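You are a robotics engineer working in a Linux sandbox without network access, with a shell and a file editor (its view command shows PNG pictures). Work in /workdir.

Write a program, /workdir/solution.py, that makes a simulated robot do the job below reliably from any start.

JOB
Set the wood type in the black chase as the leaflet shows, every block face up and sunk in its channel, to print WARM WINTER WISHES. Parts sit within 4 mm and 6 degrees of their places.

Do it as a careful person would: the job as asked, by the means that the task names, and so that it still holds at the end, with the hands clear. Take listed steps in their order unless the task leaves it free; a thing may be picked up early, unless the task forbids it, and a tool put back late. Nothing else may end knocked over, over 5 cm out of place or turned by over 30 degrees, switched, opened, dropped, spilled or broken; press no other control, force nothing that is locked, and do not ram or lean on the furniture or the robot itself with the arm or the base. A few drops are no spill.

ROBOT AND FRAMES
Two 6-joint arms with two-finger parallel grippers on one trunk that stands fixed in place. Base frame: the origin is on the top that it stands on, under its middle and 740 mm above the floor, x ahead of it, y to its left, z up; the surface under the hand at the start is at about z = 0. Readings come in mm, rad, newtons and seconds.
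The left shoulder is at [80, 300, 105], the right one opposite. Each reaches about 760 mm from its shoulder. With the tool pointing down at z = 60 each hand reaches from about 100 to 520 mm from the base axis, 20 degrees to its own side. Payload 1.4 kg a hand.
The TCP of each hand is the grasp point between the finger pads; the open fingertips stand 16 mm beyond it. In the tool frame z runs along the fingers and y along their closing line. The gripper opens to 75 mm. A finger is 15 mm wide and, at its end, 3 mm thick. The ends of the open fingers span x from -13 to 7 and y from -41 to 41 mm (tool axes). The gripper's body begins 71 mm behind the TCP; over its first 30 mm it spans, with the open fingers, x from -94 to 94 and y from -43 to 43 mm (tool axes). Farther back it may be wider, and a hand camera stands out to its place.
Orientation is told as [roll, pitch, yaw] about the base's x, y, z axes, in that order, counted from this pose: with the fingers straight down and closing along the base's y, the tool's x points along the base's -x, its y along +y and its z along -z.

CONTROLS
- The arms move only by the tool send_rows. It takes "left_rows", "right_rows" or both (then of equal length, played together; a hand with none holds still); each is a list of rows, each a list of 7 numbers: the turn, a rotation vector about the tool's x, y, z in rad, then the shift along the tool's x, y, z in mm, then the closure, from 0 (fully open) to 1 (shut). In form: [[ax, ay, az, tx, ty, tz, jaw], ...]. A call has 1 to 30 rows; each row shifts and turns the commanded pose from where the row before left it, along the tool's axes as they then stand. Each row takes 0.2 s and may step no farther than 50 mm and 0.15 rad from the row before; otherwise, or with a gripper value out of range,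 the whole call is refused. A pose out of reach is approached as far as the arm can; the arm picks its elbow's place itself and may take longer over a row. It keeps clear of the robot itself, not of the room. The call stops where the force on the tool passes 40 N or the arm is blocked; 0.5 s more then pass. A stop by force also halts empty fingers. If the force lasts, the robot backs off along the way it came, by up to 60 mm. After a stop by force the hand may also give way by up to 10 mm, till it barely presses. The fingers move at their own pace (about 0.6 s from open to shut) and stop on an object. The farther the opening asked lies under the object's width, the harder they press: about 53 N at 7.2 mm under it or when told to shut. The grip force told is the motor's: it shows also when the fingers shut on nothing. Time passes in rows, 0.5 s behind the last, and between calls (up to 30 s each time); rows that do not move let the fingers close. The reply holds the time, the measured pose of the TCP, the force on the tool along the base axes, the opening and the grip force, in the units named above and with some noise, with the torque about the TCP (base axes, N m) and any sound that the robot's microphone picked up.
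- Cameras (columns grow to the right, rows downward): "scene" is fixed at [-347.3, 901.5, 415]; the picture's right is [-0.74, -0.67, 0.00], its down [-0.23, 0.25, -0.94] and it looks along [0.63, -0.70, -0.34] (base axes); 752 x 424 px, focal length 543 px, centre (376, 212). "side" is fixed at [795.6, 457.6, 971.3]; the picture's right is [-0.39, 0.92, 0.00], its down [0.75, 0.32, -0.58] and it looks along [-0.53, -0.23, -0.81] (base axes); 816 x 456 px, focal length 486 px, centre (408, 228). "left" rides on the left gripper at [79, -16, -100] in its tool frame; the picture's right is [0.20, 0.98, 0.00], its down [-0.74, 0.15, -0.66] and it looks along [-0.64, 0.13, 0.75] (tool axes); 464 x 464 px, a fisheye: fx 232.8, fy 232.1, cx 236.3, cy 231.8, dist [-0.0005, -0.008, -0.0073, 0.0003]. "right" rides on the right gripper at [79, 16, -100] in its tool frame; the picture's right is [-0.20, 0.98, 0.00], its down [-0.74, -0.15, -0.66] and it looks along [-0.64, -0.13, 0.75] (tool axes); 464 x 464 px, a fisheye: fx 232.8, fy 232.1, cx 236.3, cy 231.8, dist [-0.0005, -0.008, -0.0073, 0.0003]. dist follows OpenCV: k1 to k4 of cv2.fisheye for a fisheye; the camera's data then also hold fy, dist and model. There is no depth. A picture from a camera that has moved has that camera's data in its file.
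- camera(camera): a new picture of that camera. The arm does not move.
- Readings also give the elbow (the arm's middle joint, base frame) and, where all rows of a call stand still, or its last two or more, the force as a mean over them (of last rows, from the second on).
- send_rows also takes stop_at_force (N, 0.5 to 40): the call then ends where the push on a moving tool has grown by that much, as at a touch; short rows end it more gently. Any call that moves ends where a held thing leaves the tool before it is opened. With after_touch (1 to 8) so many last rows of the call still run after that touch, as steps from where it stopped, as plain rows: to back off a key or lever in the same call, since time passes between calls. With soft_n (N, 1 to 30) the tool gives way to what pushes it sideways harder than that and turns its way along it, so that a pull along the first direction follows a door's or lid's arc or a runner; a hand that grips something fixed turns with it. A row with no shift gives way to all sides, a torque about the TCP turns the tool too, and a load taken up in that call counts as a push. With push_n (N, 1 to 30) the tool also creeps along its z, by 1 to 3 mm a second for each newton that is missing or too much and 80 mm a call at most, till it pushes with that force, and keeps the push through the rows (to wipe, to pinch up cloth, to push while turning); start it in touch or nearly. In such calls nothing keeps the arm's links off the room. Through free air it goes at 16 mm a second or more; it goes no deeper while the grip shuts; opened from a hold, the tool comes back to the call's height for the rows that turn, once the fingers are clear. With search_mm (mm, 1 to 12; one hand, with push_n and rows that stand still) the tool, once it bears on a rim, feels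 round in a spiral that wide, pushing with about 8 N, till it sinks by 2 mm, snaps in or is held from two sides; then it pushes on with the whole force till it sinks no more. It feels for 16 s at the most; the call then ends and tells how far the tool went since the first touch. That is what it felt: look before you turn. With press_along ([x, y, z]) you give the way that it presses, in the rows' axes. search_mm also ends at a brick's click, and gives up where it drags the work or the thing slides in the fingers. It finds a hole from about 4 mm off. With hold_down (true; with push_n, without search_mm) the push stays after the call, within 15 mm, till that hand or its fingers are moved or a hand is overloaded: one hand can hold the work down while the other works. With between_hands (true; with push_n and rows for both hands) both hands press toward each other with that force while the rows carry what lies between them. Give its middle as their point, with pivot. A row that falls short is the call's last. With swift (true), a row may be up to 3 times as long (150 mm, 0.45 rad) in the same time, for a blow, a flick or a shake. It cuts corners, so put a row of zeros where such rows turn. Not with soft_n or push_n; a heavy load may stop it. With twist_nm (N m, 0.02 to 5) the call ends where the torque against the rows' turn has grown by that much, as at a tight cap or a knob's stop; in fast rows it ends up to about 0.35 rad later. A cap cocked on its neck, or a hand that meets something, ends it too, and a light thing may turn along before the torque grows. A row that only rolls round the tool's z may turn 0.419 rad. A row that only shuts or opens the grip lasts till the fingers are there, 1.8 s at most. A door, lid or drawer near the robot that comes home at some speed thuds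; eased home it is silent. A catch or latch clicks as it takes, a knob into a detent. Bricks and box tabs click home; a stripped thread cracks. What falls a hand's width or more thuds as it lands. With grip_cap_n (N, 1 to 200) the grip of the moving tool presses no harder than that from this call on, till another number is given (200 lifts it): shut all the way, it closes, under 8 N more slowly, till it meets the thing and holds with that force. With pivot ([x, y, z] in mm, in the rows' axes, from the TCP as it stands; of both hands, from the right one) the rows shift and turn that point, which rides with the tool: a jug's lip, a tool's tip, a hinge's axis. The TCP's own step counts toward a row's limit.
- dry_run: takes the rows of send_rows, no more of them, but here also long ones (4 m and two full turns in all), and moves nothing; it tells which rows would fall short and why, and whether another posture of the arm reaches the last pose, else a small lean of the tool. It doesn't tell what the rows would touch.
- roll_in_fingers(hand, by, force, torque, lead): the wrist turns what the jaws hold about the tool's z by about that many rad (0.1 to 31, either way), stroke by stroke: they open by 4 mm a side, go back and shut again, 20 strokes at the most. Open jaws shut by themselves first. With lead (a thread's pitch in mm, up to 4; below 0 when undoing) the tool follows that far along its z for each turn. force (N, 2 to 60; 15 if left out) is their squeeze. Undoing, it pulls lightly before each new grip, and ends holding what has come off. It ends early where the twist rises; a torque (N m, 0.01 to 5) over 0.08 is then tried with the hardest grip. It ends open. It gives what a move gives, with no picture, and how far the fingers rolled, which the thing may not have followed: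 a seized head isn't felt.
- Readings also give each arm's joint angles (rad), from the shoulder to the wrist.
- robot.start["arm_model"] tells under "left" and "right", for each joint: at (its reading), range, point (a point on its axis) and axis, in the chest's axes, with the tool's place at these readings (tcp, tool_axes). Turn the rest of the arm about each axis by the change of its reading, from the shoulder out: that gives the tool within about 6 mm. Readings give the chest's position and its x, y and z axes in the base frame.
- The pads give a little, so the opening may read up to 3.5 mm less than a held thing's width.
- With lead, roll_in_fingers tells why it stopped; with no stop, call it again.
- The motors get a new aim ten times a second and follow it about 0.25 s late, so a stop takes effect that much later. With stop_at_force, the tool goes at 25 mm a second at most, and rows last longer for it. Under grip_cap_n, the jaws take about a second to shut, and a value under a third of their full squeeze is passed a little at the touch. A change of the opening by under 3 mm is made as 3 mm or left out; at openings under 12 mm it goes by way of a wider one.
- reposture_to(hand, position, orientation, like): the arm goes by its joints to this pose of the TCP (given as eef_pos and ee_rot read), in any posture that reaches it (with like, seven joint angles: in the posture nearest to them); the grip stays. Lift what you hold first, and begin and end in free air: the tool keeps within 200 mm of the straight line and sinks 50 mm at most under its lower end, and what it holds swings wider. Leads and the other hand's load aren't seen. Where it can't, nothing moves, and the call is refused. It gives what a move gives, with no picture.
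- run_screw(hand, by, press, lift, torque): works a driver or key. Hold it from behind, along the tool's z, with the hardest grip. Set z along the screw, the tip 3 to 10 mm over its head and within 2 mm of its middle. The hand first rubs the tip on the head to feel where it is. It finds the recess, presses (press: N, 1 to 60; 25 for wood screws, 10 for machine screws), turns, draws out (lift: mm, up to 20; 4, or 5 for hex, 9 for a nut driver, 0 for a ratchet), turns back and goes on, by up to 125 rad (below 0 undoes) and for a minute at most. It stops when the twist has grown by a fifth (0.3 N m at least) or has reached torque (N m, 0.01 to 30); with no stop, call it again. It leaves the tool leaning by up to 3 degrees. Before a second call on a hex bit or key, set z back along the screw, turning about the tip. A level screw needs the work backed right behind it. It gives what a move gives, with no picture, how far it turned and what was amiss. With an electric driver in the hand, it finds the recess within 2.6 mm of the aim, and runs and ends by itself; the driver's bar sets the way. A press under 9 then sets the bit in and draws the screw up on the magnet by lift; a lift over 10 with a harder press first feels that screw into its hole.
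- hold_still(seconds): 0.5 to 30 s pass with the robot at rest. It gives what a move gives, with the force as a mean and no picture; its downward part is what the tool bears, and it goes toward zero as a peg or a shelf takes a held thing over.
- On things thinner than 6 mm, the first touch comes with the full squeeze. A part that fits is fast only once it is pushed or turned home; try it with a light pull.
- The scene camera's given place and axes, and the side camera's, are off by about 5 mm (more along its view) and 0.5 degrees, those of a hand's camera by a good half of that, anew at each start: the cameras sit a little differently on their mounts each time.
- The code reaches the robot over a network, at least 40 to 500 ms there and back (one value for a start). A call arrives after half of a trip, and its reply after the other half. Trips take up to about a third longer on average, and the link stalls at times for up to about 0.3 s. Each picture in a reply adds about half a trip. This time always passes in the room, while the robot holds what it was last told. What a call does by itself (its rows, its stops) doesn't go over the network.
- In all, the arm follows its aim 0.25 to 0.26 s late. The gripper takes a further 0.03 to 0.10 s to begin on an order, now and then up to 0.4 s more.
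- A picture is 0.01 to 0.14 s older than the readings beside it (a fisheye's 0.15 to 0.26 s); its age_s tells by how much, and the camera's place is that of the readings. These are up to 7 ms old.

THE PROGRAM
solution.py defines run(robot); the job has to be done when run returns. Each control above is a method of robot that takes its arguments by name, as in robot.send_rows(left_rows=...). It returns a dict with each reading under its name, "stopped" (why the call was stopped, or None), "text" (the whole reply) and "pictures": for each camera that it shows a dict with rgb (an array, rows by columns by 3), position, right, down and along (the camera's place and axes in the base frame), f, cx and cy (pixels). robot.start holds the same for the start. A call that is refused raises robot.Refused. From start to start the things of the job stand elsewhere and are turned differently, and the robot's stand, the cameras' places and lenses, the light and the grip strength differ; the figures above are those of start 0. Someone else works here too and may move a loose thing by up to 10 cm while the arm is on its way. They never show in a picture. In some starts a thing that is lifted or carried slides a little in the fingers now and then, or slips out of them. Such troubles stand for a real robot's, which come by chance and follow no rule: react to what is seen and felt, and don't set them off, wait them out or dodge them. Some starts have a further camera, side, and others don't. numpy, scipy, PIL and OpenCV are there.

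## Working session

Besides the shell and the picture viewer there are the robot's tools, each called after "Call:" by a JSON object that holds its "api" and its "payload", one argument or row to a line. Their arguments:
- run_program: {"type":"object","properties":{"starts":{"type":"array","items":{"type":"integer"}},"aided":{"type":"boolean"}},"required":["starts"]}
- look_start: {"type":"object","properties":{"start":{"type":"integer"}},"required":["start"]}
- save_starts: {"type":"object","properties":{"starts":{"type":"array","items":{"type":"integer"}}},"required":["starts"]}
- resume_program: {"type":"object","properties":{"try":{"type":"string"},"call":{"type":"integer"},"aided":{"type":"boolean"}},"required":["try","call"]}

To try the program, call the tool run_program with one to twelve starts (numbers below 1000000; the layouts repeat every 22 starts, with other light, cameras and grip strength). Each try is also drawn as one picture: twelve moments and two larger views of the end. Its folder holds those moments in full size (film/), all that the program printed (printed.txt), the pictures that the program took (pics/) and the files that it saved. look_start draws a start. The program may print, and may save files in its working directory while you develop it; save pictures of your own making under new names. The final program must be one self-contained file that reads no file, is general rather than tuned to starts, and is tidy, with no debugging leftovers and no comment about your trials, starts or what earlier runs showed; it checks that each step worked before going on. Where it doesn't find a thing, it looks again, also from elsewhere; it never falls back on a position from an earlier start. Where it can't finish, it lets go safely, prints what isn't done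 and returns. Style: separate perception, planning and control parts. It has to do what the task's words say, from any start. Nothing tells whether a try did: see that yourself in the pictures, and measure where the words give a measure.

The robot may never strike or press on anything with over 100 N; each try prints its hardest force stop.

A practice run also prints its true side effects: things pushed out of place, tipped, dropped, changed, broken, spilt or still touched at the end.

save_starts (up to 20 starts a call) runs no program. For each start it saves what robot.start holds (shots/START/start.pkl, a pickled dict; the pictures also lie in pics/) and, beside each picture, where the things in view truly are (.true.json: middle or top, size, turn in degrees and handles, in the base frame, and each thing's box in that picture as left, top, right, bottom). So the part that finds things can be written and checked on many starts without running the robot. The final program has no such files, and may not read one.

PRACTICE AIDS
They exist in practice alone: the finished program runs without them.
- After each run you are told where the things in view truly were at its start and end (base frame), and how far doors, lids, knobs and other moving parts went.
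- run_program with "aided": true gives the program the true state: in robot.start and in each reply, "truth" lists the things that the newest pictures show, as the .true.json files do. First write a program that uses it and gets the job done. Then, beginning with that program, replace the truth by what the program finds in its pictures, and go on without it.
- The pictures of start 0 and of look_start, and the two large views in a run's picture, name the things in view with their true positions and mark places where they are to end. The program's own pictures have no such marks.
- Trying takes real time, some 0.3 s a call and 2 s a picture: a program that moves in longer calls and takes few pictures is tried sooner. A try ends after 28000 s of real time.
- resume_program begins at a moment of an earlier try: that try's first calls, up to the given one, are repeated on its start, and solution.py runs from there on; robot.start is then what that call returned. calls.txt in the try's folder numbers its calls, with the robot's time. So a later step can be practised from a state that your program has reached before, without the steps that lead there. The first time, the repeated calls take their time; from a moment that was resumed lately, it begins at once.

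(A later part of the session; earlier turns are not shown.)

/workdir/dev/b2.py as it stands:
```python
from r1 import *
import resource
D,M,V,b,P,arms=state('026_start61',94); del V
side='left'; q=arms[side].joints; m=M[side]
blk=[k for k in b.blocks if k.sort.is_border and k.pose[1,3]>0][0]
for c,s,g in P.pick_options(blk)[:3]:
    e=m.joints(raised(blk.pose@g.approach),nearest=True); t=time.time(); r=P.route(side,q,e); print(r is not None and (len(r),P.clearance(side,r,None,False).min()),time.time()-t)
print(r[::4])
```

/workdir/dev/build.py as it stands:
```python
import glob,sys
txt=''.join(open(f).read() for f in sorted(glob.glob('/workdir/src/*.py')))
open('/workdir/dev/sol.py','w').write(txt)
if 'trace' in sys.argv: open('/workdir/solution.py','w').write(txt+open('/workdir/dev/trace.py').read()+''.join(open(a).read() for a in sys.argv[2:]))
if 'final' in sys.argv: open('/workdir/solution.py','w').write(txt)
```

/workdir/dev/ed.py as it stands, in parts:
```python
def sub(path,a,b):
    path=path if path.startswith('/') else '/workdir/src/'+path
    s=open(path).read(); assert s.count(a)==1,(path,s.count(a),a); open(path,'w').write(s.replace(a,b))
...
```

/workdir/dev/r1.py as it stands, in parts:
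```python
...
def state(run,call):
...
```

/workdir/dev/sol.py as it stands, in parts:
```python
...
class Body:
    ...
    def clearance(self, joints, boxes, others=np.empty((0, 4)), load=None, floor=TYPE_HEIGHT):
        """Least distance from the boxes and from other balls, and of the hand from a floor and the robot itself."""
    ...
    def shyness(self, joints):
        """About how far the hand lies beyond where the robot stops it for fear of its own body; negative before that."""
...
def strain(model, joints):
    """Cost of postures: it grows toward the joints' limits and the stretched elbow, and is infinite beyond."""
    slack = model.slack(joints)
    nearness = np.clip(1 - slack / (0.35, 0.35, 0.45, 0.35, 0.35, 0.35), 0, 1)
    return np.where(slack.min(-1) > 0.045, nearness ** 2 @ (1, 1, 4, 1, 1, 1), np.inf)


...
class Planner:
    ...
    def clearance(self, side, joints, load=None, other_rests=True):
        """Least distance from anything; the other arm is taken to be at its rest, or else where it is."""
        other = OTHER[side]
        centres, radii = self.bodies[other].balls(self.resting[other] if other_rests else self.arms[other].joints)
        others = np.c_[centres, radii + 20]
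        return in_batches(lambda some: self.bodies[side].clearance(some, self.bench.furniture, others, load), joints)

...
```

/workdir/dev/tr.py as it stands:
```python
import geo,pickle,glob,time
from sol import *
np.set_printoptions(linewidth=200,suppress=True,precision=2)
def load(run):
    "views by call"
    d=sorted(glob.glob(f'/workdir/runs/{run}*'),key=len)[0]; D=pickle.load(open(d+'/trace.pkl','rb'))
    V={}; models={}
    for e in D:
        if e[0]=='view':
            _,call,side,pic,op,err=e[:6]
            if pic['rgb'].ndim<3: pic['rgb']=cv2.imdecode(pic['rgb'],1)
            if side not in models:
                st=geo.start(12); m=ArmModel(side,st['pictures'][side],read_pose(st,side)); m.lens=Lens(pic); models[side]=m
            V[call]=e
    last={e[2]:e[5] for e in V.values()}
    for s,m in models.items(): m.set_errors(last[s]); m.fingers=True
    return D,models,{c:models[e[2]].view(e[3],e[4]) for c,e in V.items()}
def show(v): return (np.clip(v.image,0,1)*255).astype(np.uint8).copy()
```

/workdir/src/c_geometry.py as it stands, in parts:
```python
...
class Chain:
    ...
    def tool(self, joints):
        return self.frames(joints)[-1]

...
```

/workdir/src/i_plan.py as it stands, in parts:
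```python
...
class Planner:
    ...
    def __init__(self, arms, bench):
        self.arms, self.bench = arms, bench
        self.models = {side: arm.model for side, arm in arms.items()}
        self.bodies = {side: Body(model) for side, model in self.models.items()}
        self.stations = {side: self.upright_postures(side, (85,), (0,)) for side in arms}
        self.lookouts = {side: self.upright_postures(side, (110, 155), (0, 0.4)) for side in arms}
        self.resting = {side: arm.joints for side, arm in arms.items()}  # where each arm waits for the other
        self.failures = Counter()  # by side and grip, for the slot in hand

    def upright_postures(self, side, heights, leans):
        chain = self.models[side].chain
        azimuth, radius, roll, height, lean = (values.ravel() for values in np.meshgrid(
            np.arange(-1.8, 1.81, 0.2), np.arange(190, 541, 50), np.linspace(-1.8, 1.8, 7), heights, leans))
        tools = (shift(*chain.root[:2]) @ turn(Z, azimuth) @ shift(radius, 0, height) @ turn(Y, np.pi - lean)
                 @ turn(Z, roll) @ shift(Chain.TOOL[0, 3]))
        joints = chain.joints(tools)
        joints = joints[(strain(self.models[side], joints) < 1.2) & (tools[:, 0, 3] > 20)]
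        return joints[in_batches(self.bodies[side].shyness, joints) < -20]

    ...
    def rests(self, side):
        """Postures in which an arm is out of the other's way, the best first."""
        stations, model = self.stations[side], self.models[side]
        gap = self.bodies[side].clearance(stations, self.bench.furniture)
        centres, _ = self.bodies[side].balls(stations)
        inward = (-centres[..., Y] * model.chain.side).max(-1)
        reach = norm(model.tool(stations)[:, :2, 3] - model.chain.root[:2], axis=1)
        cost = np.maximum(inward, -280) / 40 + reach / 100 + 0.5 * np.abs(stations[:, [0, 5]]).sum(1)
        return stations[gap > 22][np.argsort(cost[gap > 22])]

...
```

```bash
cd /workdir/dev; cat > b3.py <<'E'
from r1 import *
D,M,V,b,P,arms=state('026_start61',94); del V
side='left'; q=arms[side].joints; m=M[side]
for x in b.furniture: print(x[0][:3,3].round(), x[1].round(), Rotation.from_matrix(x[0][:3,:3]).as_euler('xyz',degrees=True).round())
st=P.stations[side]; cl=P.clearance(side,st,None,False)
t=m.tool(st)
for q0 in np.unique(st[:,0].round(1)):
    k=st[:,0].round(1)==q0
    print(q0,k.sum(),[ (int(norm(tt[:2,3]-m.chain.root[:2])),round(s[5],1),int(c)) for tt,s,c in zip(t[k],st[k],cl[k]) if c>0 and norm(tt[:2,3]-m.chain.root[:2])<260])
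for e in D:
    if e[0]=='move' and e[2]==side and 28<e[1]<40: print(e[1],e[4])
E
python3 b3.py; grep -n "NEXT_\|^FEET\|^POSTS\|WORKPLACE" -A1 ../src/c_geometry.py ../src/d_fit.py ../src/g_search.py ../src/e_edges.py| head -50
```

```text
[574. -12. 132.] [  4. 213. 152.] [-0. 29.  1.]
[641. -11.  85.] [ 48. 153.  85.] [0. 0. 1.]
[325. 718. 133.] [  6. 222. 152.] [  0.  29. 179.]
[257. 719.  85.] [ 48. 162.  85.] [  0.   0. 179.]
[537. 530.  16.] [82. 56. 16.] [ 0.  0. -1.]
[537. 530.  58.] [72. 42. 58.] [ 0.  0. -1.]
[503. 742.  25.] [ 65. 105.  25.] [ 0.  0. -1.]
[ 0.  0. 25.] [41. 41. 25.] [0. 0. 0.]
[ 60. 300.  30.] [ 34. 101.  30.] [0. 0. 0.]
[  60. -300.   30.] [ 34. 101.  30.] [0. 0. 0.]
-1.6 5 [(214, np.float64(1.8), 29)]
-1.4 23 [(214, np.float64(1.8), 68), (209, np.float64(-0.6), 33), (202, np.float64(-0.0), 39), (214, np.float64(0.6), 49), (238, np.float64(1.2), 61)]
-1.2 39 [(207, np.float64(-1.8), 20), (159, np.float64(-0.6), 32), (189, np.float64(1.2), 56), (214, np.float64(1.8), 78), (256, np.float64(-1.8), 27), (230, np.float64(-1.2), 32), (209, np.float64(-0.6), 61), (202, np.float64(-0.0), 39), (214, np.float64(0.6), 77), (238, np.float64(1.2), 96), (259, np.float64(-0.6), 69), (252, np.float64(-0.0), 70)]
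-1.0 39 [(207, np.float64(-1.8), 63), (159, np.float64(-0.6), 46), (189, np.float64(1.2), 68), (214, np.float64(1.8), 83), (256, np.float64(-1.8), 86), (230, np.float64(-1.2), 64), (209, np.float64(-0.6), 86), (202, np.float64(-0.0), 39), (214, np.float64(0.6), 77), (238, np.float64(1.2), 107), (259, np.float64(-0.6), 108), (252, np.float64(-0.0), 70)]
-0.8 41 [(207, np.float64(-1.8), 68), (181, np.float64(-1.2), 50), (159, np.float64(-0.6), 56), (165, np.float64(0.6), 47), (189, np.float64(1.2), 68), (214, np.float64(1.8), 83), (256, np.float64(-1.8), 108), (230, np.float64(-1.2), 97), (209, np.float64(-0.6), 86), (203, np.float64(-0.0), 39), (214, np.float64(0.6), 77), (238, np.float64(1.2), 108), (259, np.float64(-0.6), 108), (253, np.float64(-0.0), 70)]
-0.6 41 [(207, np.float64(-1.8), 80), (181, np.float64(-1.2), 62), (159, np.float64(-0.6), 56), (165, np.float64(0.6), 47), (189, np.float64(1.2), 68), (214, np.float64(1.8), 83), (256, np.float64(-1.8), 108), (230, np.float64(-1.2), 108), (209, np.float64(-0.6), 86), (203, np.float64(-0.0), 39), (214, np.float64(0.6), 77), (238, np.float64(1.2), 108), (259, np.float64(-0.6), 108), (253, np.float64(-0.0), 70)]
-0.4 41 [(207, np.float64(-1.8), 82), (181, np.float64(-1.2), 62), (159, np.float64(-0.6), 56), (165, np.float64(0.6), 47), (189, np.float64(1.2), 68), (214, np.float64(1.8), 83), (256, np.float64(-1.8), 108), (230, np.float64(-1.2), 108), (209, np.float64(-0.6), 86), (203, np.float64(-0.0), 39), (214, np.float64(0.6), 77), (238, np.float64(1.2), 108), (259, np.float64(-0.6), 108), (253, np.float64(-0.0), 70)]
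-0.2 41 [(207, np.float64(-1.8), 82), (181, np.float64(-1.2), 62), (159, np.float64(-0.6), 56), (165, np.float64(0.6), 47), (189, np.float64(1.2), 68), (214, np.float64(1.8), 83), (256, np.float64(-1.8), 108), (230, np.float64(-1.2), 108), (209, np.float64(-0.6), 86), (203, np.float64(-0.0), 39), (214, np.float64(0.6), 77), (238, np.float64(1.2), 93), (259, np.float64(-0.6), 109), (253, np.float64(-0.0), 70)]
-0.0 41 [(207, np.float64(-1.8), 82), (181, np.float64(-1.2), 62), (159, np.float64(-0.6), 56), (165, np.float64(0.6), 47), (189, np.float64(1.2), 68), (214, np.float64(1.8), 43), (256, np.float64(-1.8), 108), (230, np.float64(-1.2), 108), (209, np.float64(-0.6), 86), (203, np.float64(-0.0), 39), (214, np.float64(0.6), 77), (238, np.float64(1.2), 56), (259, np.float64(-0.6), 109), (253, np.float64(-0.0), 70)]
0.2 41 [(207, np.float64(-1.8), 82), (181, np.float64(-1.2), 62), (159, np.float64(-0.6), 56), (165, np.float64(0.6), 47), (189, np.float64(1.2), 68), (214, np.float64(1.8), 14), (256, np.float64(-1.8), 86), (230, np.float64(-1.2), 88), (209, np.float64(-0.6), 82), (203, np.float64(-0.0), 39), (214, np.float64(0.6), 72), (238, np.float64(1.2), 41), (259, np.float64(-0.6), 76), (253, np.float64(-0.0), 70)]
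0.4 41 [(207, np.float64(-1.8), 60), (181, np.float64(-1.2), 60), (159, np.float64(-0.6), 56), (165, np.float64(0.6), 47), (189, np.float64(1.2), 60), (214, np.float64(1.8), 37), (256, np.float64(-1.8), 37), (230, np.float64(-1.2), 47), (209, np.float64(-0.6), 37), (203, np.float64(-0.0), 39), (214, np.float64(0.6), 43), (238, np.float64(1.2), 24), (259, np.float64(-0.6), 16), (253, np.float64(-0.0), 26)]
0.6 41 [(207, np.float64(-1.8), 6), (181, np.float64(-1.2), 6), (159, np.float64(-0.6), 6), (165, np.float64(0.6), 6), (189, np.float64(1.2), 6), (214, np.float64(1.8), 6), (256, np.float64(-1.8), 8), (230, np.float64(-1.2), 2), (209, np.float64(-0.6), 8), (203, np.float64(-0.0), 2), (214, np.float64(0.6), 8), (238, np.float64(1.2), 8)]
0.8 41 []
1.0 39 []
1.2 39 [(207, np.float64(-1.8), 9), (181, np.float64(-1.2), 46), (165, np.float64(0.6), 30), (214, np.float64(1.8), 46), (230, np.float64(-1.2), 6), (209, np.float64(-0.6), 11), (202, np.float64(-0.0), 2), (214, np.float64(0.6), 13), (238, np.float64(1.2), 4)]
1.4 37 [(207, np.float64(-1.8), 27), (214, np.float64(1.8), 70), (256, np.float64(-1.8), 3), (230, np.float64(-1.2), 30), (209, np.float64(-0.6), 45), (202, np.float64(-0.0), 39), (214, np.float64(0.6), 45), (238, np.float64(1.2), 55), (259, np.float64(-0.6), 24), (252, np.float64(-0.0), 43)]
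1.6 26 [(207, np.float64(-1.8), 22), (256, np.float64(-1.8), 16), (230, np.float64(-1.2), 41), (209, np.float64(-0.6), 81), (202, np.float64(-0.0), 39), (214, np.float64(0.6), 77), (259, np.float64(-0.6), 80), (252, np.float64(-0.0), 70)]
1.8 9 [(207, np.float64(-1.8), 59), (256, np.float64(-1.8), 70), (230, np.float64(-1.2), 60), (209, np.float64(-0.6), 78), (258, np.float64(-0.6), 106)]
31 [-0.8  -0.31  1.97  1.48  0.    0.  ]
34 [ 0.99 -0.29  1.96  1.48  0.01  0.59]
37 [ 1.4  -0.1   2.09  1.16  0.   -0.01]
```

```bash
cd /workdir/dev; sed -n 1,152p ../src/c_geometry.py | grep -n "LOW\|HIGH\|class Chain\|TOOL\|BALLS" ; grep -n "LOW\|HIGH\|BALLS\|NEXT_\|^FEET\|^POSTS" ../src/[c-g]*.py | head -30; cat > b3.py <<'E'
from r1 import *
D,M,V,b,P,arms=state('026_start61',94); del V
side='left'; q=arms[side].joints; m=M[side]
G=np.array(list(product(np.arange(-1.2,0.2,0.15),np.arange(1.0,2.9,0.15),np.arange(0.3,1.7,0.2),(0,),(0,))))
G=np.c_[np.zeros(len(G)),G]
G=G[np.isfinite(strain(m,G))]
cl=np.min([P.clearance(side,G+[a,0,0,0,0,0],None,False) for a in (0.5,0.6,0.7,0.8,0.9,1.0,1.1,1.2)],0)
sh=-P.bodies[side].shyness(G)
t=m.tool(G); lean=np.degrees(np.arctan2(t[:,0,2],-t[:,2,2]))
o=np.argsort(-np.minimum(cl,sh))
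for i in o[:200]:
    if abs(lean[i])<35 and min(cl[i],sh[i])>12: print(G[i],t[i,:3,3].round(),round(lean[i]),round(cl[i]),round(sh[i]),strain(m,G[i]).round(1))
E
python3 b3.py | head -50
```

```text
104:class Chain:
109:    TOOL = shift(44.0, 0.0, 166.1)
110:    LOW = np.array([-2.58, -1.536, 0.035, -1.536, -1.536, -2.059])
111:    HIGH = np.array([2.58, 2.059, 3.054, 1.536, 1.536, 2.059])
127:        return frames[1:] + [frames[-1] @ self.TOOL]
139:        wrist = (tool @ inv(self.TOOL))[..., :3, 3] - self.root
../src/c_geometry.py:110:    LOW = np.array([-2.58, -1.536, 0.035, -1.536, -1.536, -2.059])
../src/c_geometry.py:111:    HIGH = np.array([2.58, 2.059, 3.054, 1.536, 1.536, 2.059])
../src/f_calib.py:37:        slack = np.minimum(joints - Chain.LOW + np.minimum(errors + Chain.TO_STOP, 0),
../src/f_calib.py:38:                           Chain.HIGH - joints - np.maximum(errors - Chain.TO_STOP, 0))
[ 0.  -0.6  1.9  1.3  0.   0. ] [243. 305. 223.] 33 52 56 0.1
```

```bash
cd /workdir/dev; cat > e.py <<'E'
from ed import *
sub('i_plan.py','''        self.stations = {side: self.upright_postures(side, (85,), (0,)) for side in arms}
        self.lookouts = {side: self.upright_postures(side, (110, 155), (0, 0.4)) for side in arms}
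''','''        self.parking = {side: self.upright_postures(side, (85,), (0,)) for side in arms}
        self.stations = {side: np.vstack([self.parking[side], self.upright_postures(side, (150,), (0.2,), 250),
                                          self.upright_postures(side, (220,), (0.55,), 250)]) for side in arms}
        self.lookouts = {side: self.upright_postures(side, (110, 155), (0, 0.4)) for side in arms}
''')
sub('i_plan.py','''    def upright_postures(self, side, heights, leans):''','''    def upright_postures(self, side, heights, leans, reach=540):''')
sub('i_plan.py','''np.arange(190, 541, 50)''','''np.arange(190, reach + 1, 50)''')
sub('i_plan.py','''        stations, model = self.stations[side], self.models[side]
        gap =''','''        stations, model = self.parking[side], self.models[side]
        gap =''')
E
cat ed.py; PYTHONPATH=. python3 e.py; python3 build.py; python3 b2.py; cat p1.py
```

```text
def sub(path,a,b):
    path=path if path.startswith('/') else '/workdir/src/'+path
    s=open(path).read(); assert s.count(a)==1,(path,s.count(a),a); open(path,'w').write(s.replace(a,b))
def between(path,a,b,new):
    path='/workdir/src/'+path
    s=open(path).read(); i=s.index(a); j=s.index(b,i) if b else len(s); open(path,'w').write(s[:i]+new+s[j:])
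(47, np.float64(23.580901802875445)) 0.39782023429870605
(49, np.float64(23.580901802875445)) 0.44951868057250977
(45, np.float64(23.580901802875445)) 0.3298027515411377
[[ 1.4  -0.11  2.04  1.22 -0.    0.  ]
 [ 1.22 -0.23  2.06  1.25 -0.    0.19]
 [ 1.03 -0.35  2.09  1.28 -0.    0.37]
 [ 0.85 -0.47  2.11  1.31 -0.    0.55]
 [ 0.71 -0.45  2.09  1.3  -0.    0.6 ]
 [ 0.53 -0.37  2.04  1.27  0.    0.6 ]
 [ 0.4  -0.3   2.    1.24  0.    0.6 ]
 [ 0.33 -0.11  1.85  1.19 -0.03  0.55]
 [ 0.26  0.08  1.69  1.14 -0.06  0.49]
 [ 0.2   0.27  1.54  1.09 -0.09  0.44]
 [ 0.13  0.46  1.38  1.04 -0.12  0.39]
 [ 0.06  0.65  1.23  0.99 -0.15  0.33]]
import geo,pickle,time,sys
from sol import *
np.set_printoptions(linewidth=200,suppress=True,precision=2)
def read_pose(rd,h):
    T=shift(*rd[h+'_eef_pos']); T[:3,:3]=Rotation.from_euler('xyz',rd[h+'_ee_rot']).as_matrix()@np.diag([-1,1,-1]); return T
C=pickle.load(open('chase_xy.pkl','rb'))
def world(s):
    st=geo.start(s); models={h:ArmModel(h,st['pictures'][h],read_pose(st,h)) for h in('left','right')}
    class S: pose=shift(C[s][0],C[s][1],15.7)
    b=Bench(S); b.leaflet=levelled(b.chase.pose,0)@shift(172); b.furnish()
    for t in geo.truth(s):
        n=t['name']; n='=' if 'border' in n else '*' if 'star' in n else n.split()[1].upper() if n.startswith('letter') else None
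        if n: b.blocks.append(Thing(shift(*t['centre'][:2],11.5)@turn(Z,np.radians(t['yaw'])),SORTS[n]))
    b.bare[:]=True
    class A: pass
    arms={}
    for h in models: a=A(); a.model=models[h]; a.joints=models[h].chain.joints(read_pose(st,h)); a.barred=[]; arms[h]=a
    P=Planner(arms,b)
    for h in models:
        R=P.rests(h)
        while P.route(h,arms[h].joints,R[0]) is None: R=R[norm(R[:,:3]-R[0,:3],axis=1)>0.3]
        P.resting[h]=arms[h].joints=R[0]
    return st,models,b,P
if __name__=='__main__':
  for s in map(int,sys.argv[1:]):
    st,models,b,P=world(s); t=time.time(); out=[]
    for slot in b.slots:
        if not any(k.sort is slot.sort for k in b.loose):
            out.append(slot.sort.name.lower()+('' if P.set_options(slot) else '[NOSET]')); continue
        txt=slot.sort.name
        for _ in range(3):
            T=P.next_transfer(slot)
            if T is None: txt+='[NONE %d %s]'%(len(P.set_options(slot)),[(k.pose[:2,3].round().tolist(),len(P.pick_options(k))) for k in b.loose if k.sort is slot.sort]); break
            load=(slot.sort,inv(T.grip.hold)); m=models[T.side]
            q0,q1=(m.joints(raised(p@T.grip.hold,load)) for p in(T.block.pose@T.grip.approach@inv(T.grip.hold),T.goal))
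            if P.route(T.side,P.resting[T.side],q0) is None or P.route(T.side,q0,q1,load) is None: txt+='[NOROUTE %s %s %s %s]'%(P.route(T.side,P.resting[T.side],q0) is None,q0,q1,m.tool(np.array([q0,q1]))[:,:3,3].round().tolist())
            sh=max(P.bodies[T.side].shyness(m.joints(np.array([raised(x),x]))).max() for x in (T.block.pose@T.grip.approach,T.goal@T.grip.hold))
            txt+=T.side[0]+('%.0f'%T.cost if T.cost>7 else '')+('{%d}'%sh if sh>-12 else ''); T.block.pose=T.goal
            if T.slot: slot.block=T.block; break
        out.append(txt)
    print(s,round(C[s][1]),[models[h].tool(P.resting[h])[:2,3].round().tolist() for h in models],' '.join(out),round(time.time()-t))
```

```bash
cd /workdir/dev; (/usr/bin/time -v python3 p1.py 0 1 2 3 4 5 6 7 8 9 > o1.txt 2>&1 &) ; /usr/bin/time -v python3 p1.py 10 11 12 13 14 15 16 17 18 19 > o2.txt 2>&1; sleep 5; grep -v "^\s" o1.txt o2.txt -h | cut -c1-330; grep -h "Maximum res" o1.txt o2.txt
```

```text
bash: line 31: /usr/bin/time: No such file or directory
bash: line 31: /usr/bin/time: No such file or directory
```

```bash
cd /workdir/dev; cat >> p1.py <<'E'
  import resource; print('rss',resource.getrusage(resource.RUSAGE_SELF).ru_maxrss//1024)
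E
export OMP_NUM_THREADS=1 OPENBLAS_NUM_THREADS=1; python3 p1.py 0 1 2 3 4 5 6 7 8 9 > o1.txt 2>&1 &
python3 p1.py 10 11 12 13 14 15 16 17 18 19 > o2.txt 2>&1; wait; cat o1.txt o2.txt | cut -c1-330
```

```text
0 220 [[206.0, 355.0], [206.0, -355.0]] =l =r *l Wl Arl Rl Ml{-1} *l Wl Il Nrl Tl El Rl Wll Il7l s h e s 9
1 108 [[206.0, 355.0], [206.0, -355.0]] =rl =l *r Wl Arl Rl Ml *rl Wl Il Nll Trl El Rll Wr Il{-3} s h e s 12
2 -82 [[256.0, 300.0], [206.0, -355.0]] =r =l *r Wr Ar Rlr Mlr *r Wlr Ir Nr Tr El Rl7l Wrr Ir s h e s 9
3 -186 [[211.0, 263.0], [206.0, -355.0]] =r =l *r Wr Ar{-11} Rr Mlr *rr Wlr Ir Nr7{1} Tr Elr Rr Wlr Ir s h e s 10
4 12 [[206.0, 355.0], [206.0, -355.0]] =l =r *r Wr Arr Rl Mll *rl Wlr Il Nrr Trl Ell Rll Wl9l Ir9r s h e s 11
5 110 [[206.0, 355.0], [206.0, -355.0]] =l =r *r Wl Al Rl Ml * Wrl Il Nl{-10} Tl El Rl Wl13l Ir Sl h e s 6
6 220 [[206.0, 355.0], [206.0, -355.0]] =l =rl *l Wl Al Rl Ml *rl Wl Il Nl Tl El Rl8l Wrl Il s h e s 9
7 220 [[206.0, 355.0], [206.0, -355.0]] =l =l *l Wl Al Rl Ml *l Wl Il Nl Tl El Rll Wrl Irl s h e s 5
8 -192 [[173.0, 193.0], [206.0, -355.0]] =r =l *r Wlr Ar Rr Ml7r *r9{-3}r Wr8r Ir Nr Tr Elr Rlr Wr9{-7}r Ir s h e s 13
9 -180 [[211.0, 263.0], [206.0, -355.0]] =r =r *r Wr Ar Rr Mr *r Wr{-8} Ir Nr Tr Elr Rlr Wlr Il9r s h e s 6
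rss 216
10 30 [[206.0, 355.0], [206.0, -355.0]] =l =r *r Wrr Arr Rll Mll *rl Wll Ir Nrr Tll Ell Rll Wll Il s h e s 14
11 -82 [[256.0, 300.0], [206.0, -355.0]] =r =l *r Wr Ar{-4} Rrr Ml *r Wr{-9} Ir Nr Trr El Rr8r Wlr Ir8r s h e s 11
12 14 [[206.0, 355.0], [206.0, -355.0]] =l =r *r Wl Ar Rl8l Ml *l Wl Ir Nrr Tl El Rl9{-9}l Wrr Il s h e s 7
13 -48 [[206.0, 355.0], [206.0, -355.0]] =r =l *r Wr Arr Rl Mrr *r10{-8}l Wlr Ir Nr Tr El Rl12l Wlr Il s h e s 12
14 208 [[206.0, 355.0], [206.0, -355.0]] =l =rl *l Wl Arl Rl Ml *rl Wl Il Nl Tl El Rl14l Wl Il9l s h e s 9
15 168 [[206.0, 355.0], [206.0, -355.0]] =ll =r *l Wl Al Rl Ml *rl Wl Il Nl Tl El Rl Wl14l Ill s h e s 8
16 122 [[206.0, 355.0], [206.0, -355.0]] =l =r *r Wl Arl Rl Ml *ll Wl Il Nl Trl El10{-8}l Rl7{-10}l Wll Il s h e s 9
17 12 [[206.0, 355.0], [206.0, -355.0]] =l =r *r Wl Ar Rl Ml{2} *rl Wrr Ir Nr9{-8}r Tr Ell Rll Wl7l Il{0} s h e s 11
18 124 [[206.0, 355.0], [206.0, -355.0]] =l =r *l Wl Arl Rl Ml *l Wll Ir Nrl Tl El15{-3}l Rl Wl10l Ill s h e s 10
19 -16 [[206.0, 355.0], [206.0, -355.0]] =l =r10r *r Wr Ar Rl Ml *rl Wl Ir Nr Tr El Rll Wl Il s h e s 6
rss 216
```

```bash
cd /workdir; cat src/d_fit.py; cat dev/trace.py dev/x1.py dev/x6.py dev/build.py
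```

```text
# ======================================================================================
# Perception
# ======================================================================================

class Lens:
    """The fisheye of a hand camera."""

    def __init__(self, picture):
        self.focal = np.array([picture["f"], picture["fy"]])
        self.centre = np.array([picture["cx"], picture["cy"]])
        self.distortion = np.r_[np.asarray(picture["dist"])[::-1], 1.0]
        self.size = np.array(picture["rgb"].shape[1::-1])
        offsets = (np.stack(np.meshgrid(*map(np.arange, self.size)), -1) - self.centre) / self.focal
        angle = radius = norm(offsets, axis=-1, keepdims=True) + 1e-9
        for _ in range(5):
            angle = radius / np.polyval(self.distortion, angle ** 2)
        self.rays = np.concatenate([offsets * np.sin(angle) / radius, np.cos(angle)], -1)

    def project(self, points):
        radius = np.hypot(points[..., :1], points[..., 1:2]) + 1e-9
        angle = np.minimum(np.arctan2(radius, points[..., 2:]), 1.6)
        return points[..., :2] * (angle * np.polyval(self.distortion, angle ** 2) / radius) * self.focal + self.centre


@dataclass(eq=False)
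class View:
    """A picture of a hand camera."""
    side: str
    lens: Lens
    image: np.ndarray
    clear: np.ndarray  # 1 where the picture shows the room, 0 where it shows the hand
    joints: np.ndarray  # as read
    pose: np.ndarray  # of the camera, as well as it is known

    def pixels(self, points):
        return self.lens.project((points - self.pose[:3, 3]) @ self.pose[:3, :3])

    def shows(self, points):
        return sample(self.clear, self.pixels(points)) > 0.99


def sample(image, pixels, interpolation=cv2.INTER_LINEAR):
    """The image's values at these pixels; 0 outside it."""
    flat = np.float32(pixels).reshape(-1, 2)
    padded = np.pad(flat, ((0, 256 - len(flat) % 256), (0, 0))).reshape(-1, 256, 2)
    values = cv2.remap(image, padded, None, interpolation).reshape((-1,) + image.shape[2:])
    return values[:len(flat)].reshape(pixels.shape[:-1] + image.shape[2:])


def blur(image, sigma):
    return cv2.GaussianBlur(image, (0, 0), sigma) if sigma else image


# ---- Blocks: draw the block as the camera would see it, compare, and adjust its pose ----

BACKDROP, END, FLANK, UNDERSIDE, SHOULDER, WALL, FACE = range(7)
FINE = 4  # drawing is done this much finer than the picture
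SOFTNESS = 0.7  # of the pictures, in pixels
SHADOW_WIDTH = {True: 10.0, False: 4.0}  # of the soft edges of shadows in mm, on the table and under the hand
CAREFUL = (2.5, 2.5, 1.5, 1.5, 1.5, 0.7, 0.7, 0.7, 0, 0, 0)  # added blur, round by round


class Sort:
    """One kind of block. Its frame: origin in the middle, x along the line, y to the letter's head, z face up."""

    def __init__(self, name):
        self.name = name
        self.width, ink, outlines = TYPE_CASE[name]
        self.is_border = name == "="
        self.depth = BORDER_DEPTH if self.is_border else LINE_DEPTH
        self.half = np.array([self.width, self.depth, TYPE_HEIGHT]) / 2
        self.outlines = [np.reshape(outline, (-1, 2)) for outline in outlines]
        self.glyph = [spaced(np.insert(outline, 2, self.half[Z], 1), 9, closed=True) for outline in self.outlines]
        foot = self.half * [(1, 1, -1), (-1, 1, -1), (-1, -1, -1), (1, -1, -1)]
        top = foot + (0, 0, TYPE_HEIGHT - RELIEF)
        self.corners = np.vstack([foot, foot * (1, 1, -1)])
        faces = [(UNDERSIDE, (0, 0, -1), foot), (SHOULDER, (0, 0, 1), top)]
        for i, normal in enumerate([(0, 1, 0), (-1, 0, 0), (0, -1, 0), (1, 0, 0)]):
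            faces.append((END if i % 2 else FLANK, normal, [top[i], top[i - 3], foot[i - 3], foot[i]]))
        self.faces = [(part, np.array(normal), spaced(corners, 9, closed=True)) for part, normal, corners in faces]
        self.colours = np.array([TABLE_GREY, SHADED_WOOD, SHADED_WOOD, PALE_WOOD, PALE_WOOD, SHADED_WOOD, ink])
        self.ink = cv2.fillPoly(np.zeros(np.int32(self.half[1::-1] * 2 * FINE), np.float32),
                                [np.int32((outline + self.half[:2]) * FINE) for outline in self.outlines], 1)
        self.edges = np.vstack([spaced(loop, 12, closed=True) for loop in (self.corners[:4], self.corners[4:])])
        self.skin, self.skin_normals, self.skin_shares = box_skin(self.half - (0, 0, 0.5))

    def inked(self, points):
        return sample(self.ink, (points + self.half)[:, :2] * FINE) > 0.5

    def draw(self, lens, pose, corner, size):
        """How much of each pixel of a window each part of the block covers; the pose is in the camera's frame."""
        def trace(points):
            return np.int32(np.round(((lens.project(carry(pose, points)) - corner + 0.5) * FINE - 0.5) * 8))

        eye = inv(pose)[:3, 3]
        parts = np.zeros(size[::-1] * FINE, np.uint8)
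        for part, normal, outline in self.faces:
            if normal @ (eye - outline[0]) > 0:
                cv2.fillPoly(parts, [trace(outline)], part, shift=3)
        if eye[Z] > self.half[Z]:
            ends = [(trace(outline - (0, 0, RELIEF)), trace(outline)) for outline in self.glyph]
            for level in (0, 0.25, 0.5, 0.75, 1):
                layer = [np.int32(low + (high - low) * level) for low, high in ends]
                cv2.fillPoly(parts, layer, FACE if level == 1 else WALL, shift=3)
        cover = [cv2.resize(cv2.compare(parts, part, cv2.CMP_EQ), tuple(size), interpolation=cv2.INTER_AREA)
                 for part in range(len(self.colours))]
        return np.dstack(cover) / np.float32(255)


SORTS = {name: Sort(name) for name in TYPE_CASE}


@dataclass
class Sighting:
    """A thing's pose in the frame of a camera."""
    view: View
    relative: np.ndarray
    covariance: np.ndarray  # of a step in the thing's frame
    misfit: float
    sort: Sort = None
    share: float = 1.0  # how much of the thing the picture shows

    @property
    def pose(self):
        return self.view.pose @ self.relative


def compare_block(view, sort, relative, softening, on_table):
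    """The block as drawn, in the colours and shade that fit best, and its difference from the picture.

    Off the table only its top is drawn, among whatever colours the picture shows round that.
    """
    outline = view.lens.project(carry(relative, np.vstack([face[2] for face in sort.faces])))
    margin = 4 + 2 * softening if on_table else 7 + 3 * softening
    corner = np.clip(outline.min(0) - margin, 0, view.lens.size).astype(int)
    size = np.clip(outline.max(0) + margin + 1, 0, view.lens.size).astype(int) - corner
    if size.min() < 8:
        return None
    window = np.s_[corner[1]:corner[1] + size[1], corner[0]:corner[0] + size[0]]
    cover = blur(sort.draw(view.lens, relative, corner, size), np.hypot(SOFTNESS, softening))
    image, clear = blur(view.image[window], softening), blur(view.clear[window], softening) > 0.9
    wanted, ground = cover[..., BACKDROP] < 0.98, 0
    if not on_table:
        around = cover[..., :SHOULDER].sum(-1, keepdims=True)
        outside = np.float32(around > 0.97) * clear[..., None]
        near = blur(outside, 1 + softening)
        ground = around * blur(image * outside, 1 + softening) / (near[..., None] + 1e-6)
        wanted, clear = around[..., 0] < 0.9, clear & ((around[..., 0] < 0.03) | (near > 0.005))
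        cover[..., :SHOULDER] = 0
    used, image = wanted & clear, image - ground
    if used.sum() < 60:
        return None
    weight, shade = np.float32(used), np.ones(used.shape + (1,), np.float32)
    reach = max(SHADOW_WIDTH[on_table] * view.lens.focal[0] / norm(relative[:3, 3]), 4 * softening)
    for _ in range(2):
        basis = (cover * shade)[used]
        weighted = basis.T * weight[used]
        colours = np.linalg.solve(weighted @ basis + 2 * np.eye(len(sort.colours)),
                                  weighted @ image[used] + 2 * sort.colours)
        flat = cover @ np.float32(colours)
        shade = ((blur(weight * (flat * image).sum(-1), reach) + 1e-3)
                 / (blur(weight * (flat * flat).sum(-1), reach) + 1e-3))[..., None]
        contrast = norm(colours[SHOULDER]) * 0.7
        difference = (flat * shade - image) / contrast
        weight = np.float32(used / (1 + (difference ** 2).sum(-1) / 0.15 ** 2))
    oddness = norm(chroma(colours) - chroma(sort.colours), axis=1)[[SHOULDER, FACE]].max()
    dullness = max(0.0, 0.7 * ink_contrast(sort.colours) - ink_contrast(colours))
    misfit = np.sqrt((difference[used] ** 2).sum(-1).mean()) + dullness + max(0.0, oddness - 0.12)
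    misfit += 0 if sort.is_border else 0.1 * greenness(colours[FACE])
    drawn = (flat * shade + ground) / contrast
    return drawn, difference, weight, view.lens.rays[window], misfit, used.sum() / wanted.sum()


def ink_contrast(colours):
    return norm(colours[SHOULDER] - colours[FACE]) / norm(colours[SHOULDER])


def chroma(colours):
    return colours / np.maximum(colours.sum(-1, keepdims=True), 1e-3)


def greenness(colours):
    """1 for the diamonds' green, 0 for wood, ink and table."""
    return np.clip((chroma(colours) @ (-1, 1, 0) - 0.04) / 0.05, 0, 1)


def fit_block(view, sort, guess, leeway, on_table=True, rounds=CAREFUL):
    """Sighting of a block near a guessed pose, from which it may differ by the leeway (a step in its own frame)."""
    start = relative = inv(view.pose) @ guess
    prior = np.diag(1 / np.square(leeway))
    for softening in rounds:
        compared = compare_block(view, sort, relative, softening, on_table)
        if compared is None:
            return None
        drawn, difference, weight, rays, misfit, share = compared
        used = weight > 0
        eye, rays = inv(relative)[:3, 3], rays[used] @ relative[:3, :3]
        high = sort.half - (0, 0, RELIEF / 2)
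        points = np.clip(eye + rays * box_crossing(eye, rays, -sort.half, high)[0][:, None], -sort.half, high)
        flow = pixel_flow(view.lens, relative, points)
        down, right = (slope[used][..., None] for slope in np.gradient(drawn, axis=(0, 1)))
        jacobian = -(right * flow[:, None, 0] + down * flow[:, None, 1]).reshape(-1, 6)
        weighted = jacobian.T * np.repeat(weight[used], 3) / 0.15 ** 2 / (3 + 8 * softening ** 2)
        information = weighted @ jacobian
        pull = weighted @ difference[used].ravel() + prior @ to_step(inv(start) @ relative)
        relative = relative @ to_pose(-np.linalg.solve(information + prior, pull))
    return Sighting(view, relative, inv(information + prior / 100), misfit, sort, share)


def pixel_flow(lens, relative, points):
    """How the pixels of a thing's points move with a step of the thing: an array of points x 2 x 6."""
    seen = carry(relative, points)
    pixels = lens.project(seen)
    flow = np.stack([(lens.project(seen + 0.01 * axis) - pixels) / 0.01 for axis in relative[:3, :3].T], -1)
    return np.concatenate([flow, np.cross(points[:, None], flow)], -1)



# ---------------- practice-only tracing ----------------
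import pickle as _pk, time as _tm, functools as _ft, traceback as _tb
np.set_printoptions(linewidth=220, suppress=True, precision=2)
_F = open("log.txt", "w"); _D = []; _S = dict(calls=0, t=0.0, pics=0, truth=None)
def _out(*a): print("%4d %6.1f" % (_S["calls"], _S["t"]), *a, file=_F, flush=True)
def _p(T): return None if T is None else "(%.1f %.1f %.1f | %.1f %.1f %.1f)" % (*T[:3, 3], *np.degrees(Rotation.from_matrix(T[:3, :3]).as_euler("xyz")))
def _wrap(owner, name, after=None, before=None):
    f = owner[name] if isinstance(owner, dict) else getattr(owner, name)
    static = not isinstance(owner, dict) and isinstance(owner.__dict__.get(name), staticmethod)
    @_ft.wraps(f)
    def g(*a, **k):
        if before: before(*a, **k)
        r = f(*a, **k)
        if after: after(r, *a, **k)
        return r
    if isinstance(owner, dict): owner[name] = g
    else: setattr(owner, name, staticmethod(g) if static else g)
class _Robot:
    def __init__(s, r): s.r = r; s.start = r.start; s.Refused = r.Refused
    def __getattr__(s, n):
        def call(**k):
            rd = getattr(s.r, n)(**k); _S["calls"] += 1; _S["t"] = rd.get("time_s", _S["t"])
            if n == "camera": _S["pics"] += 1
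            if n == "dry_run":
                _S["calls"] -= _DRY
                if "every row" not in rd["text"]: _out("DRY", rd["text"][:220])
                return rd
            _S["last"] = rd
            if rd.get("stopped") or "out of reach" in rd["text"]: _out("STOP", rd.get("stopped"), rd["text"][:300].replace("\n", " "))
            else:
                odd = [l for l in rd["text"].split("\n") if l.strip() and not re.match(r"(left|right|time|chest|truth|picture)[ _a-z]*:|.*(taken|joints allow)", l)]
                key = re.sub(r"[-\d.]+", "", " ".join(odd))[:60]
                _S.setdefault("odd", Counter())[key] += 1
                if odd and _S["odd"][key] <= 6: _out("TEXT", " | ".join(odd)[:250])
            return rd
        return call
_G = globals(); _DRY = 0
def _look(v, arm):
    v.call = _S["calls"]
    pic = dict(_S["last"]["pictures"][arm.side]); pic["rgb"] = cv2.imencode(".png", pic["rgb"])[1]
    _D.append(("view", _S["calls"], arm.side, pic, arm.opening, arm.model.errors.copy(), _S["last"].get("truth")))
_wrap(Arm, "look", _look)
def _follow(r, arm, path, rest=1, touches=False):
    e = arm.tool[:3, 3] - arm.model.tool(path[-1])[:3, 3]
    _D.append(("move", _S["calls"], arm.side, path[-1].copy(), arm.joints.copy(), arm.command.copy(), arm.pulling.copy(), touches))
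    _out("   mv", arm.side[0], len(path), arm.tool[:3, 3].round(), "err", e.round(1), ((arm.joints - path[-1]) * 1e3).round().astype(int), "F", _S["last"][arm.side + "_force"], "w", arm.opening, "T" if touches else "")
_wrap(Arm, "follow", _follow)
_wrap(Arm, "set_opening", lambda r, arm, o: _out("   open", o, arm.opening))
_wrap(_G, "search_chase", lambda r, v: _out("search_chase", r and (round(r.misfit, 2), round(r.share, 2), _p(r.pose))))
_wrap(_G, "sight_fingers", lambda r, v, m: _out("fingers", r and (round(r.misfit, 2), to_step(inv(m) @ inv(r.relative)))))
_wrap(_G, "search_leaflet", lambda r, v, c, *a: _out("leaflet", r is not None and _p(inv(c) @ r)))
_wrap(Survey, "calibrate", lambda r, s: _out("calib", _p(s.bench.chase.pose), [(m.errors * np.tile([1, 1, 1, 1e3, 1e3, 1e3], 3) * np.r_[[1] * 6, [1e3] * 3, [1] * 9]).round().astype(int) for m in s.models.values()]))
def _study(r, b, v, m=None):
    if m is None: _out("study", "".join(k.sort.name + ("" if k.sure else "?") for k in b.blocks), "missing", "".join(s.name * n for s, n in b.missing().items()), "doubt", round(b.doubt.sum()))
_wrap(Bench, "study", _study)
_wrap(_G, "verify_block", lambda r, v, s, g: r[1] and _out("MISTAKEN", s.name, _p(g)))
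_wrap(Arm, "anchor", lambda r, a: _out("   anchor", a.side, ((a.joints - a.command) * 1e3).round()))
_wrap(Bench, "lose", lambda r, b, k: _out("LOSE", k.sort.name, _p(k.pose)))
def _begin(r, s):
    for k in s.blocks: _out("block", k.sort.name, k.sure, _p(k.pose), len(k.sightings), np.round([x.misfit for x in k.sightings], 2))
_wrap(Bench, "end_survey", None, lambda b: _begin(None, b))
def _plan(T, p, slot): _out("PLAN", slot.name, T and (T.side, "set" if T.slot else "regrip", round(T.cost, 1), _p(T.block.pose), "->", _p(T.goal), "grip", _p(T.grip.approach)))
_wrap(Planner, "next_transfer", _plan)
def _sb(r, v, sort, guess, *a, **k):
    if _S.get("quiet"): return
    _out("  sight", sort.name, r and (round(r.misfit, 3), round(r.share, 2), _p(inv(guess) @ r.pose)))
    _D.append(("block", v.call if hasattr(v, "call") else _S["calls"], sort.name, r and r.relative, r and r.misfit, a, inv(v.pose) @ guess))
_wrap(_G, "sight_block", _sb)
_wrap(Bench, "study", lambda *a: _S.update(quiet=False), lambda *a: _S.update(quiet=True))
def _sc(r, v, g, *a, **k):
    if "reaches" in k: return
    _out("  chase", r and (round(r.misfit, 2), round(r.share, 2), _p(inv(g) @ r.pose)))
    _D.append(("chase", v.call, r and r.relative, inv(v.pose) @ g, [(b.sort.name, inv(v.pose) @ b.pose) for b in (a[0] if a else [])]))
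_wrap(_G, "sight_chase", _sc)
_wrap(Compositor, "bring", lambda r, s, arm, T: _out("  held", T.block.sort.name, r[1], _p(_S["hold"] @ inv(T.hold)), "nominal", _p(T.grip.hold @ inv(T.hold))), lambda s, arm, T: _S.update(hold=T.hold))
_wrap(Compositor, "inspect", lambda r, s, slot, b: _out("SET", slot.name, _p(inv(slot.pose(slot.packed)) @ inv(s.bench.chase.pose) @ b.pose)))
_wrap(Compositor, "justify", None, lambda *a: _out("JUSTIFY"))
def _proof(r, s):
    _out("PROOF", r)
    for slot in s.bench.slots: _out("  form", slot.name, slot.block and _p(inv(slot.pose()) @ inv(s.bench.chase.pose) @ slot.block.pose))
_wrap(Compositor, "proof", _proof, lambda *a: _out("PROOFING"))
_wrap(Survey, "search_again", None, lambda *a: _out("SEARCH AGAIN"))
_wrap(Survey, "hunt", None, lambda s, p: _out("HUNT", p.round(), "missing", "".join(k.name * n for k, n in s.bench.missing().items())))
def _ff(r, b, views, place):
    _out("FALLEN", r and (r.sort.name, _p(r.pose)), "cpu", round(_tm.process_time() - _S["c0"], 1))
    _D.append(("hunt", [v.call for v in views], place, r and (r.sort.name, r.pose), b.chase.pose, b.leaflet, [(k.sort.name, k.pose, k.sure) for k in b.blocks]))
_wrap(Bench, "find_fallen", _ff, lambda *a: _S.update(c0=_tm.process_time()))
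_wrap(_G, "fit_stray", lambda r, e, sort, *a: _out("  stray", sort.name, round(r[0], 2), _p(r[1])))
_wrap(Compositor, "look_anew", None, lambda *a: _out("LOOK ANEW"))
_wrap(Compositor, "recover", None, lambda *a: _out("SETBACK", _tb.format_exc().strip().split("\n")[-1]))
_run = run
def run(robot):
    t = _tm.process_time()
    try: _run(_Robot(robot))
    except BaseException: _out(_tb.format_exc()); raise
    finally:
        _out("END cpu", round(_tm.process_time() - t), "pics", _S["pics"], "rss", __import__("resource").getrusage(0).ru_maxrss // 1000); _pk.dump(_D, open("trace.pkl", "wb"))
Compositor.TRIES=20


# practice: drop blocks on purpose, and let the real recovery deal with it
_pick = Compositor.pick_up
_SAB = dict(done=set(), n=0)
def _sabotage(s, arm, T):
    _pick(s, arm, T)
    b, k = s.bench, T.block
    i = next(i for i, slot in enumerate(b.slots) if slot.block is None)
    seed = int(abs(arm.robot.start["left_eef_pos"][2]) * 10)
    if i in _SAB["done"] or k.fallen or i not in _AT: return
    _SAB["done"].add(i); rng = np.random.default_rng(seed + i)
    kind = _KINDS[(seed + len(_SAB["done"])) % len(_KINDS)]
    hold = T.hold
    if kind == "chase":
        tools = raised(shift(*(b.chase.pose @ b.slots[i].pose())[:2, 3] + rng.normal(0, 20, 2), 11.5) @ turn(Z, rng.uniform(0, 6.3, 90)) @ turn(X, rng.uniform(-.35, .35, 90)) @ turn(Y, rng.uniform(-.6, .6, 90) * (not k.sort.is_border)) @ hold, T.load)
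    else:
        tools = raised(k.pose @ turn(X, rng.uniform(.7, 1.1, 90) * rng.choice((-1, 1), 90)) @ turn(Y, rng.uniform(-.9, .9, 90) * (not k.sort.is_border)) @ hold, T.load, 40 if kind == "toss" else 75)
    tools = tools[s.planner.posture_cost(arm.side, tools) < 2]
    if not len(tools): return
    s.hover(arm, tools[0], T.load)
    arm.set_opening(FULL_OPENING); arm.set_opening(0)
    _out("DROPPED", k.sort.name, kind, (arm.tool @ inv(hold))[:3, 3].round())
    raise Setback("sabotage")
Compositor.pick_up = _sabotage
_AT, _KINDS = (0, 2, 3, 4), ("toss", "chase", "high")
_init = Bench.__init__
def _few(b, x): _init(b, x); b.few = True
_work = Compositor.work_on
def _work_on(s, slot):
    if s.bench.slots.index(slot) > max(_AT): raise Setback("enough")
    return _work(s, slot)
Compositor.work_on = _work_on
import glob,sys
txt=''.join(open(f).read() for f in sorted(glob.glob('/workdir/src/*.py')))
open('/workdir/dev/sol.py','w').write(txt)
if 'trace' in sys.argv: open('/workdir/solution.py','w').write(txt+open('/workdir/dev/trace.py').read()+''.join(open(a).read() for a in sys.argv[2:]))
if 'final' in sys.argv: open('/workdir/solution.py','w').write(txt)
```

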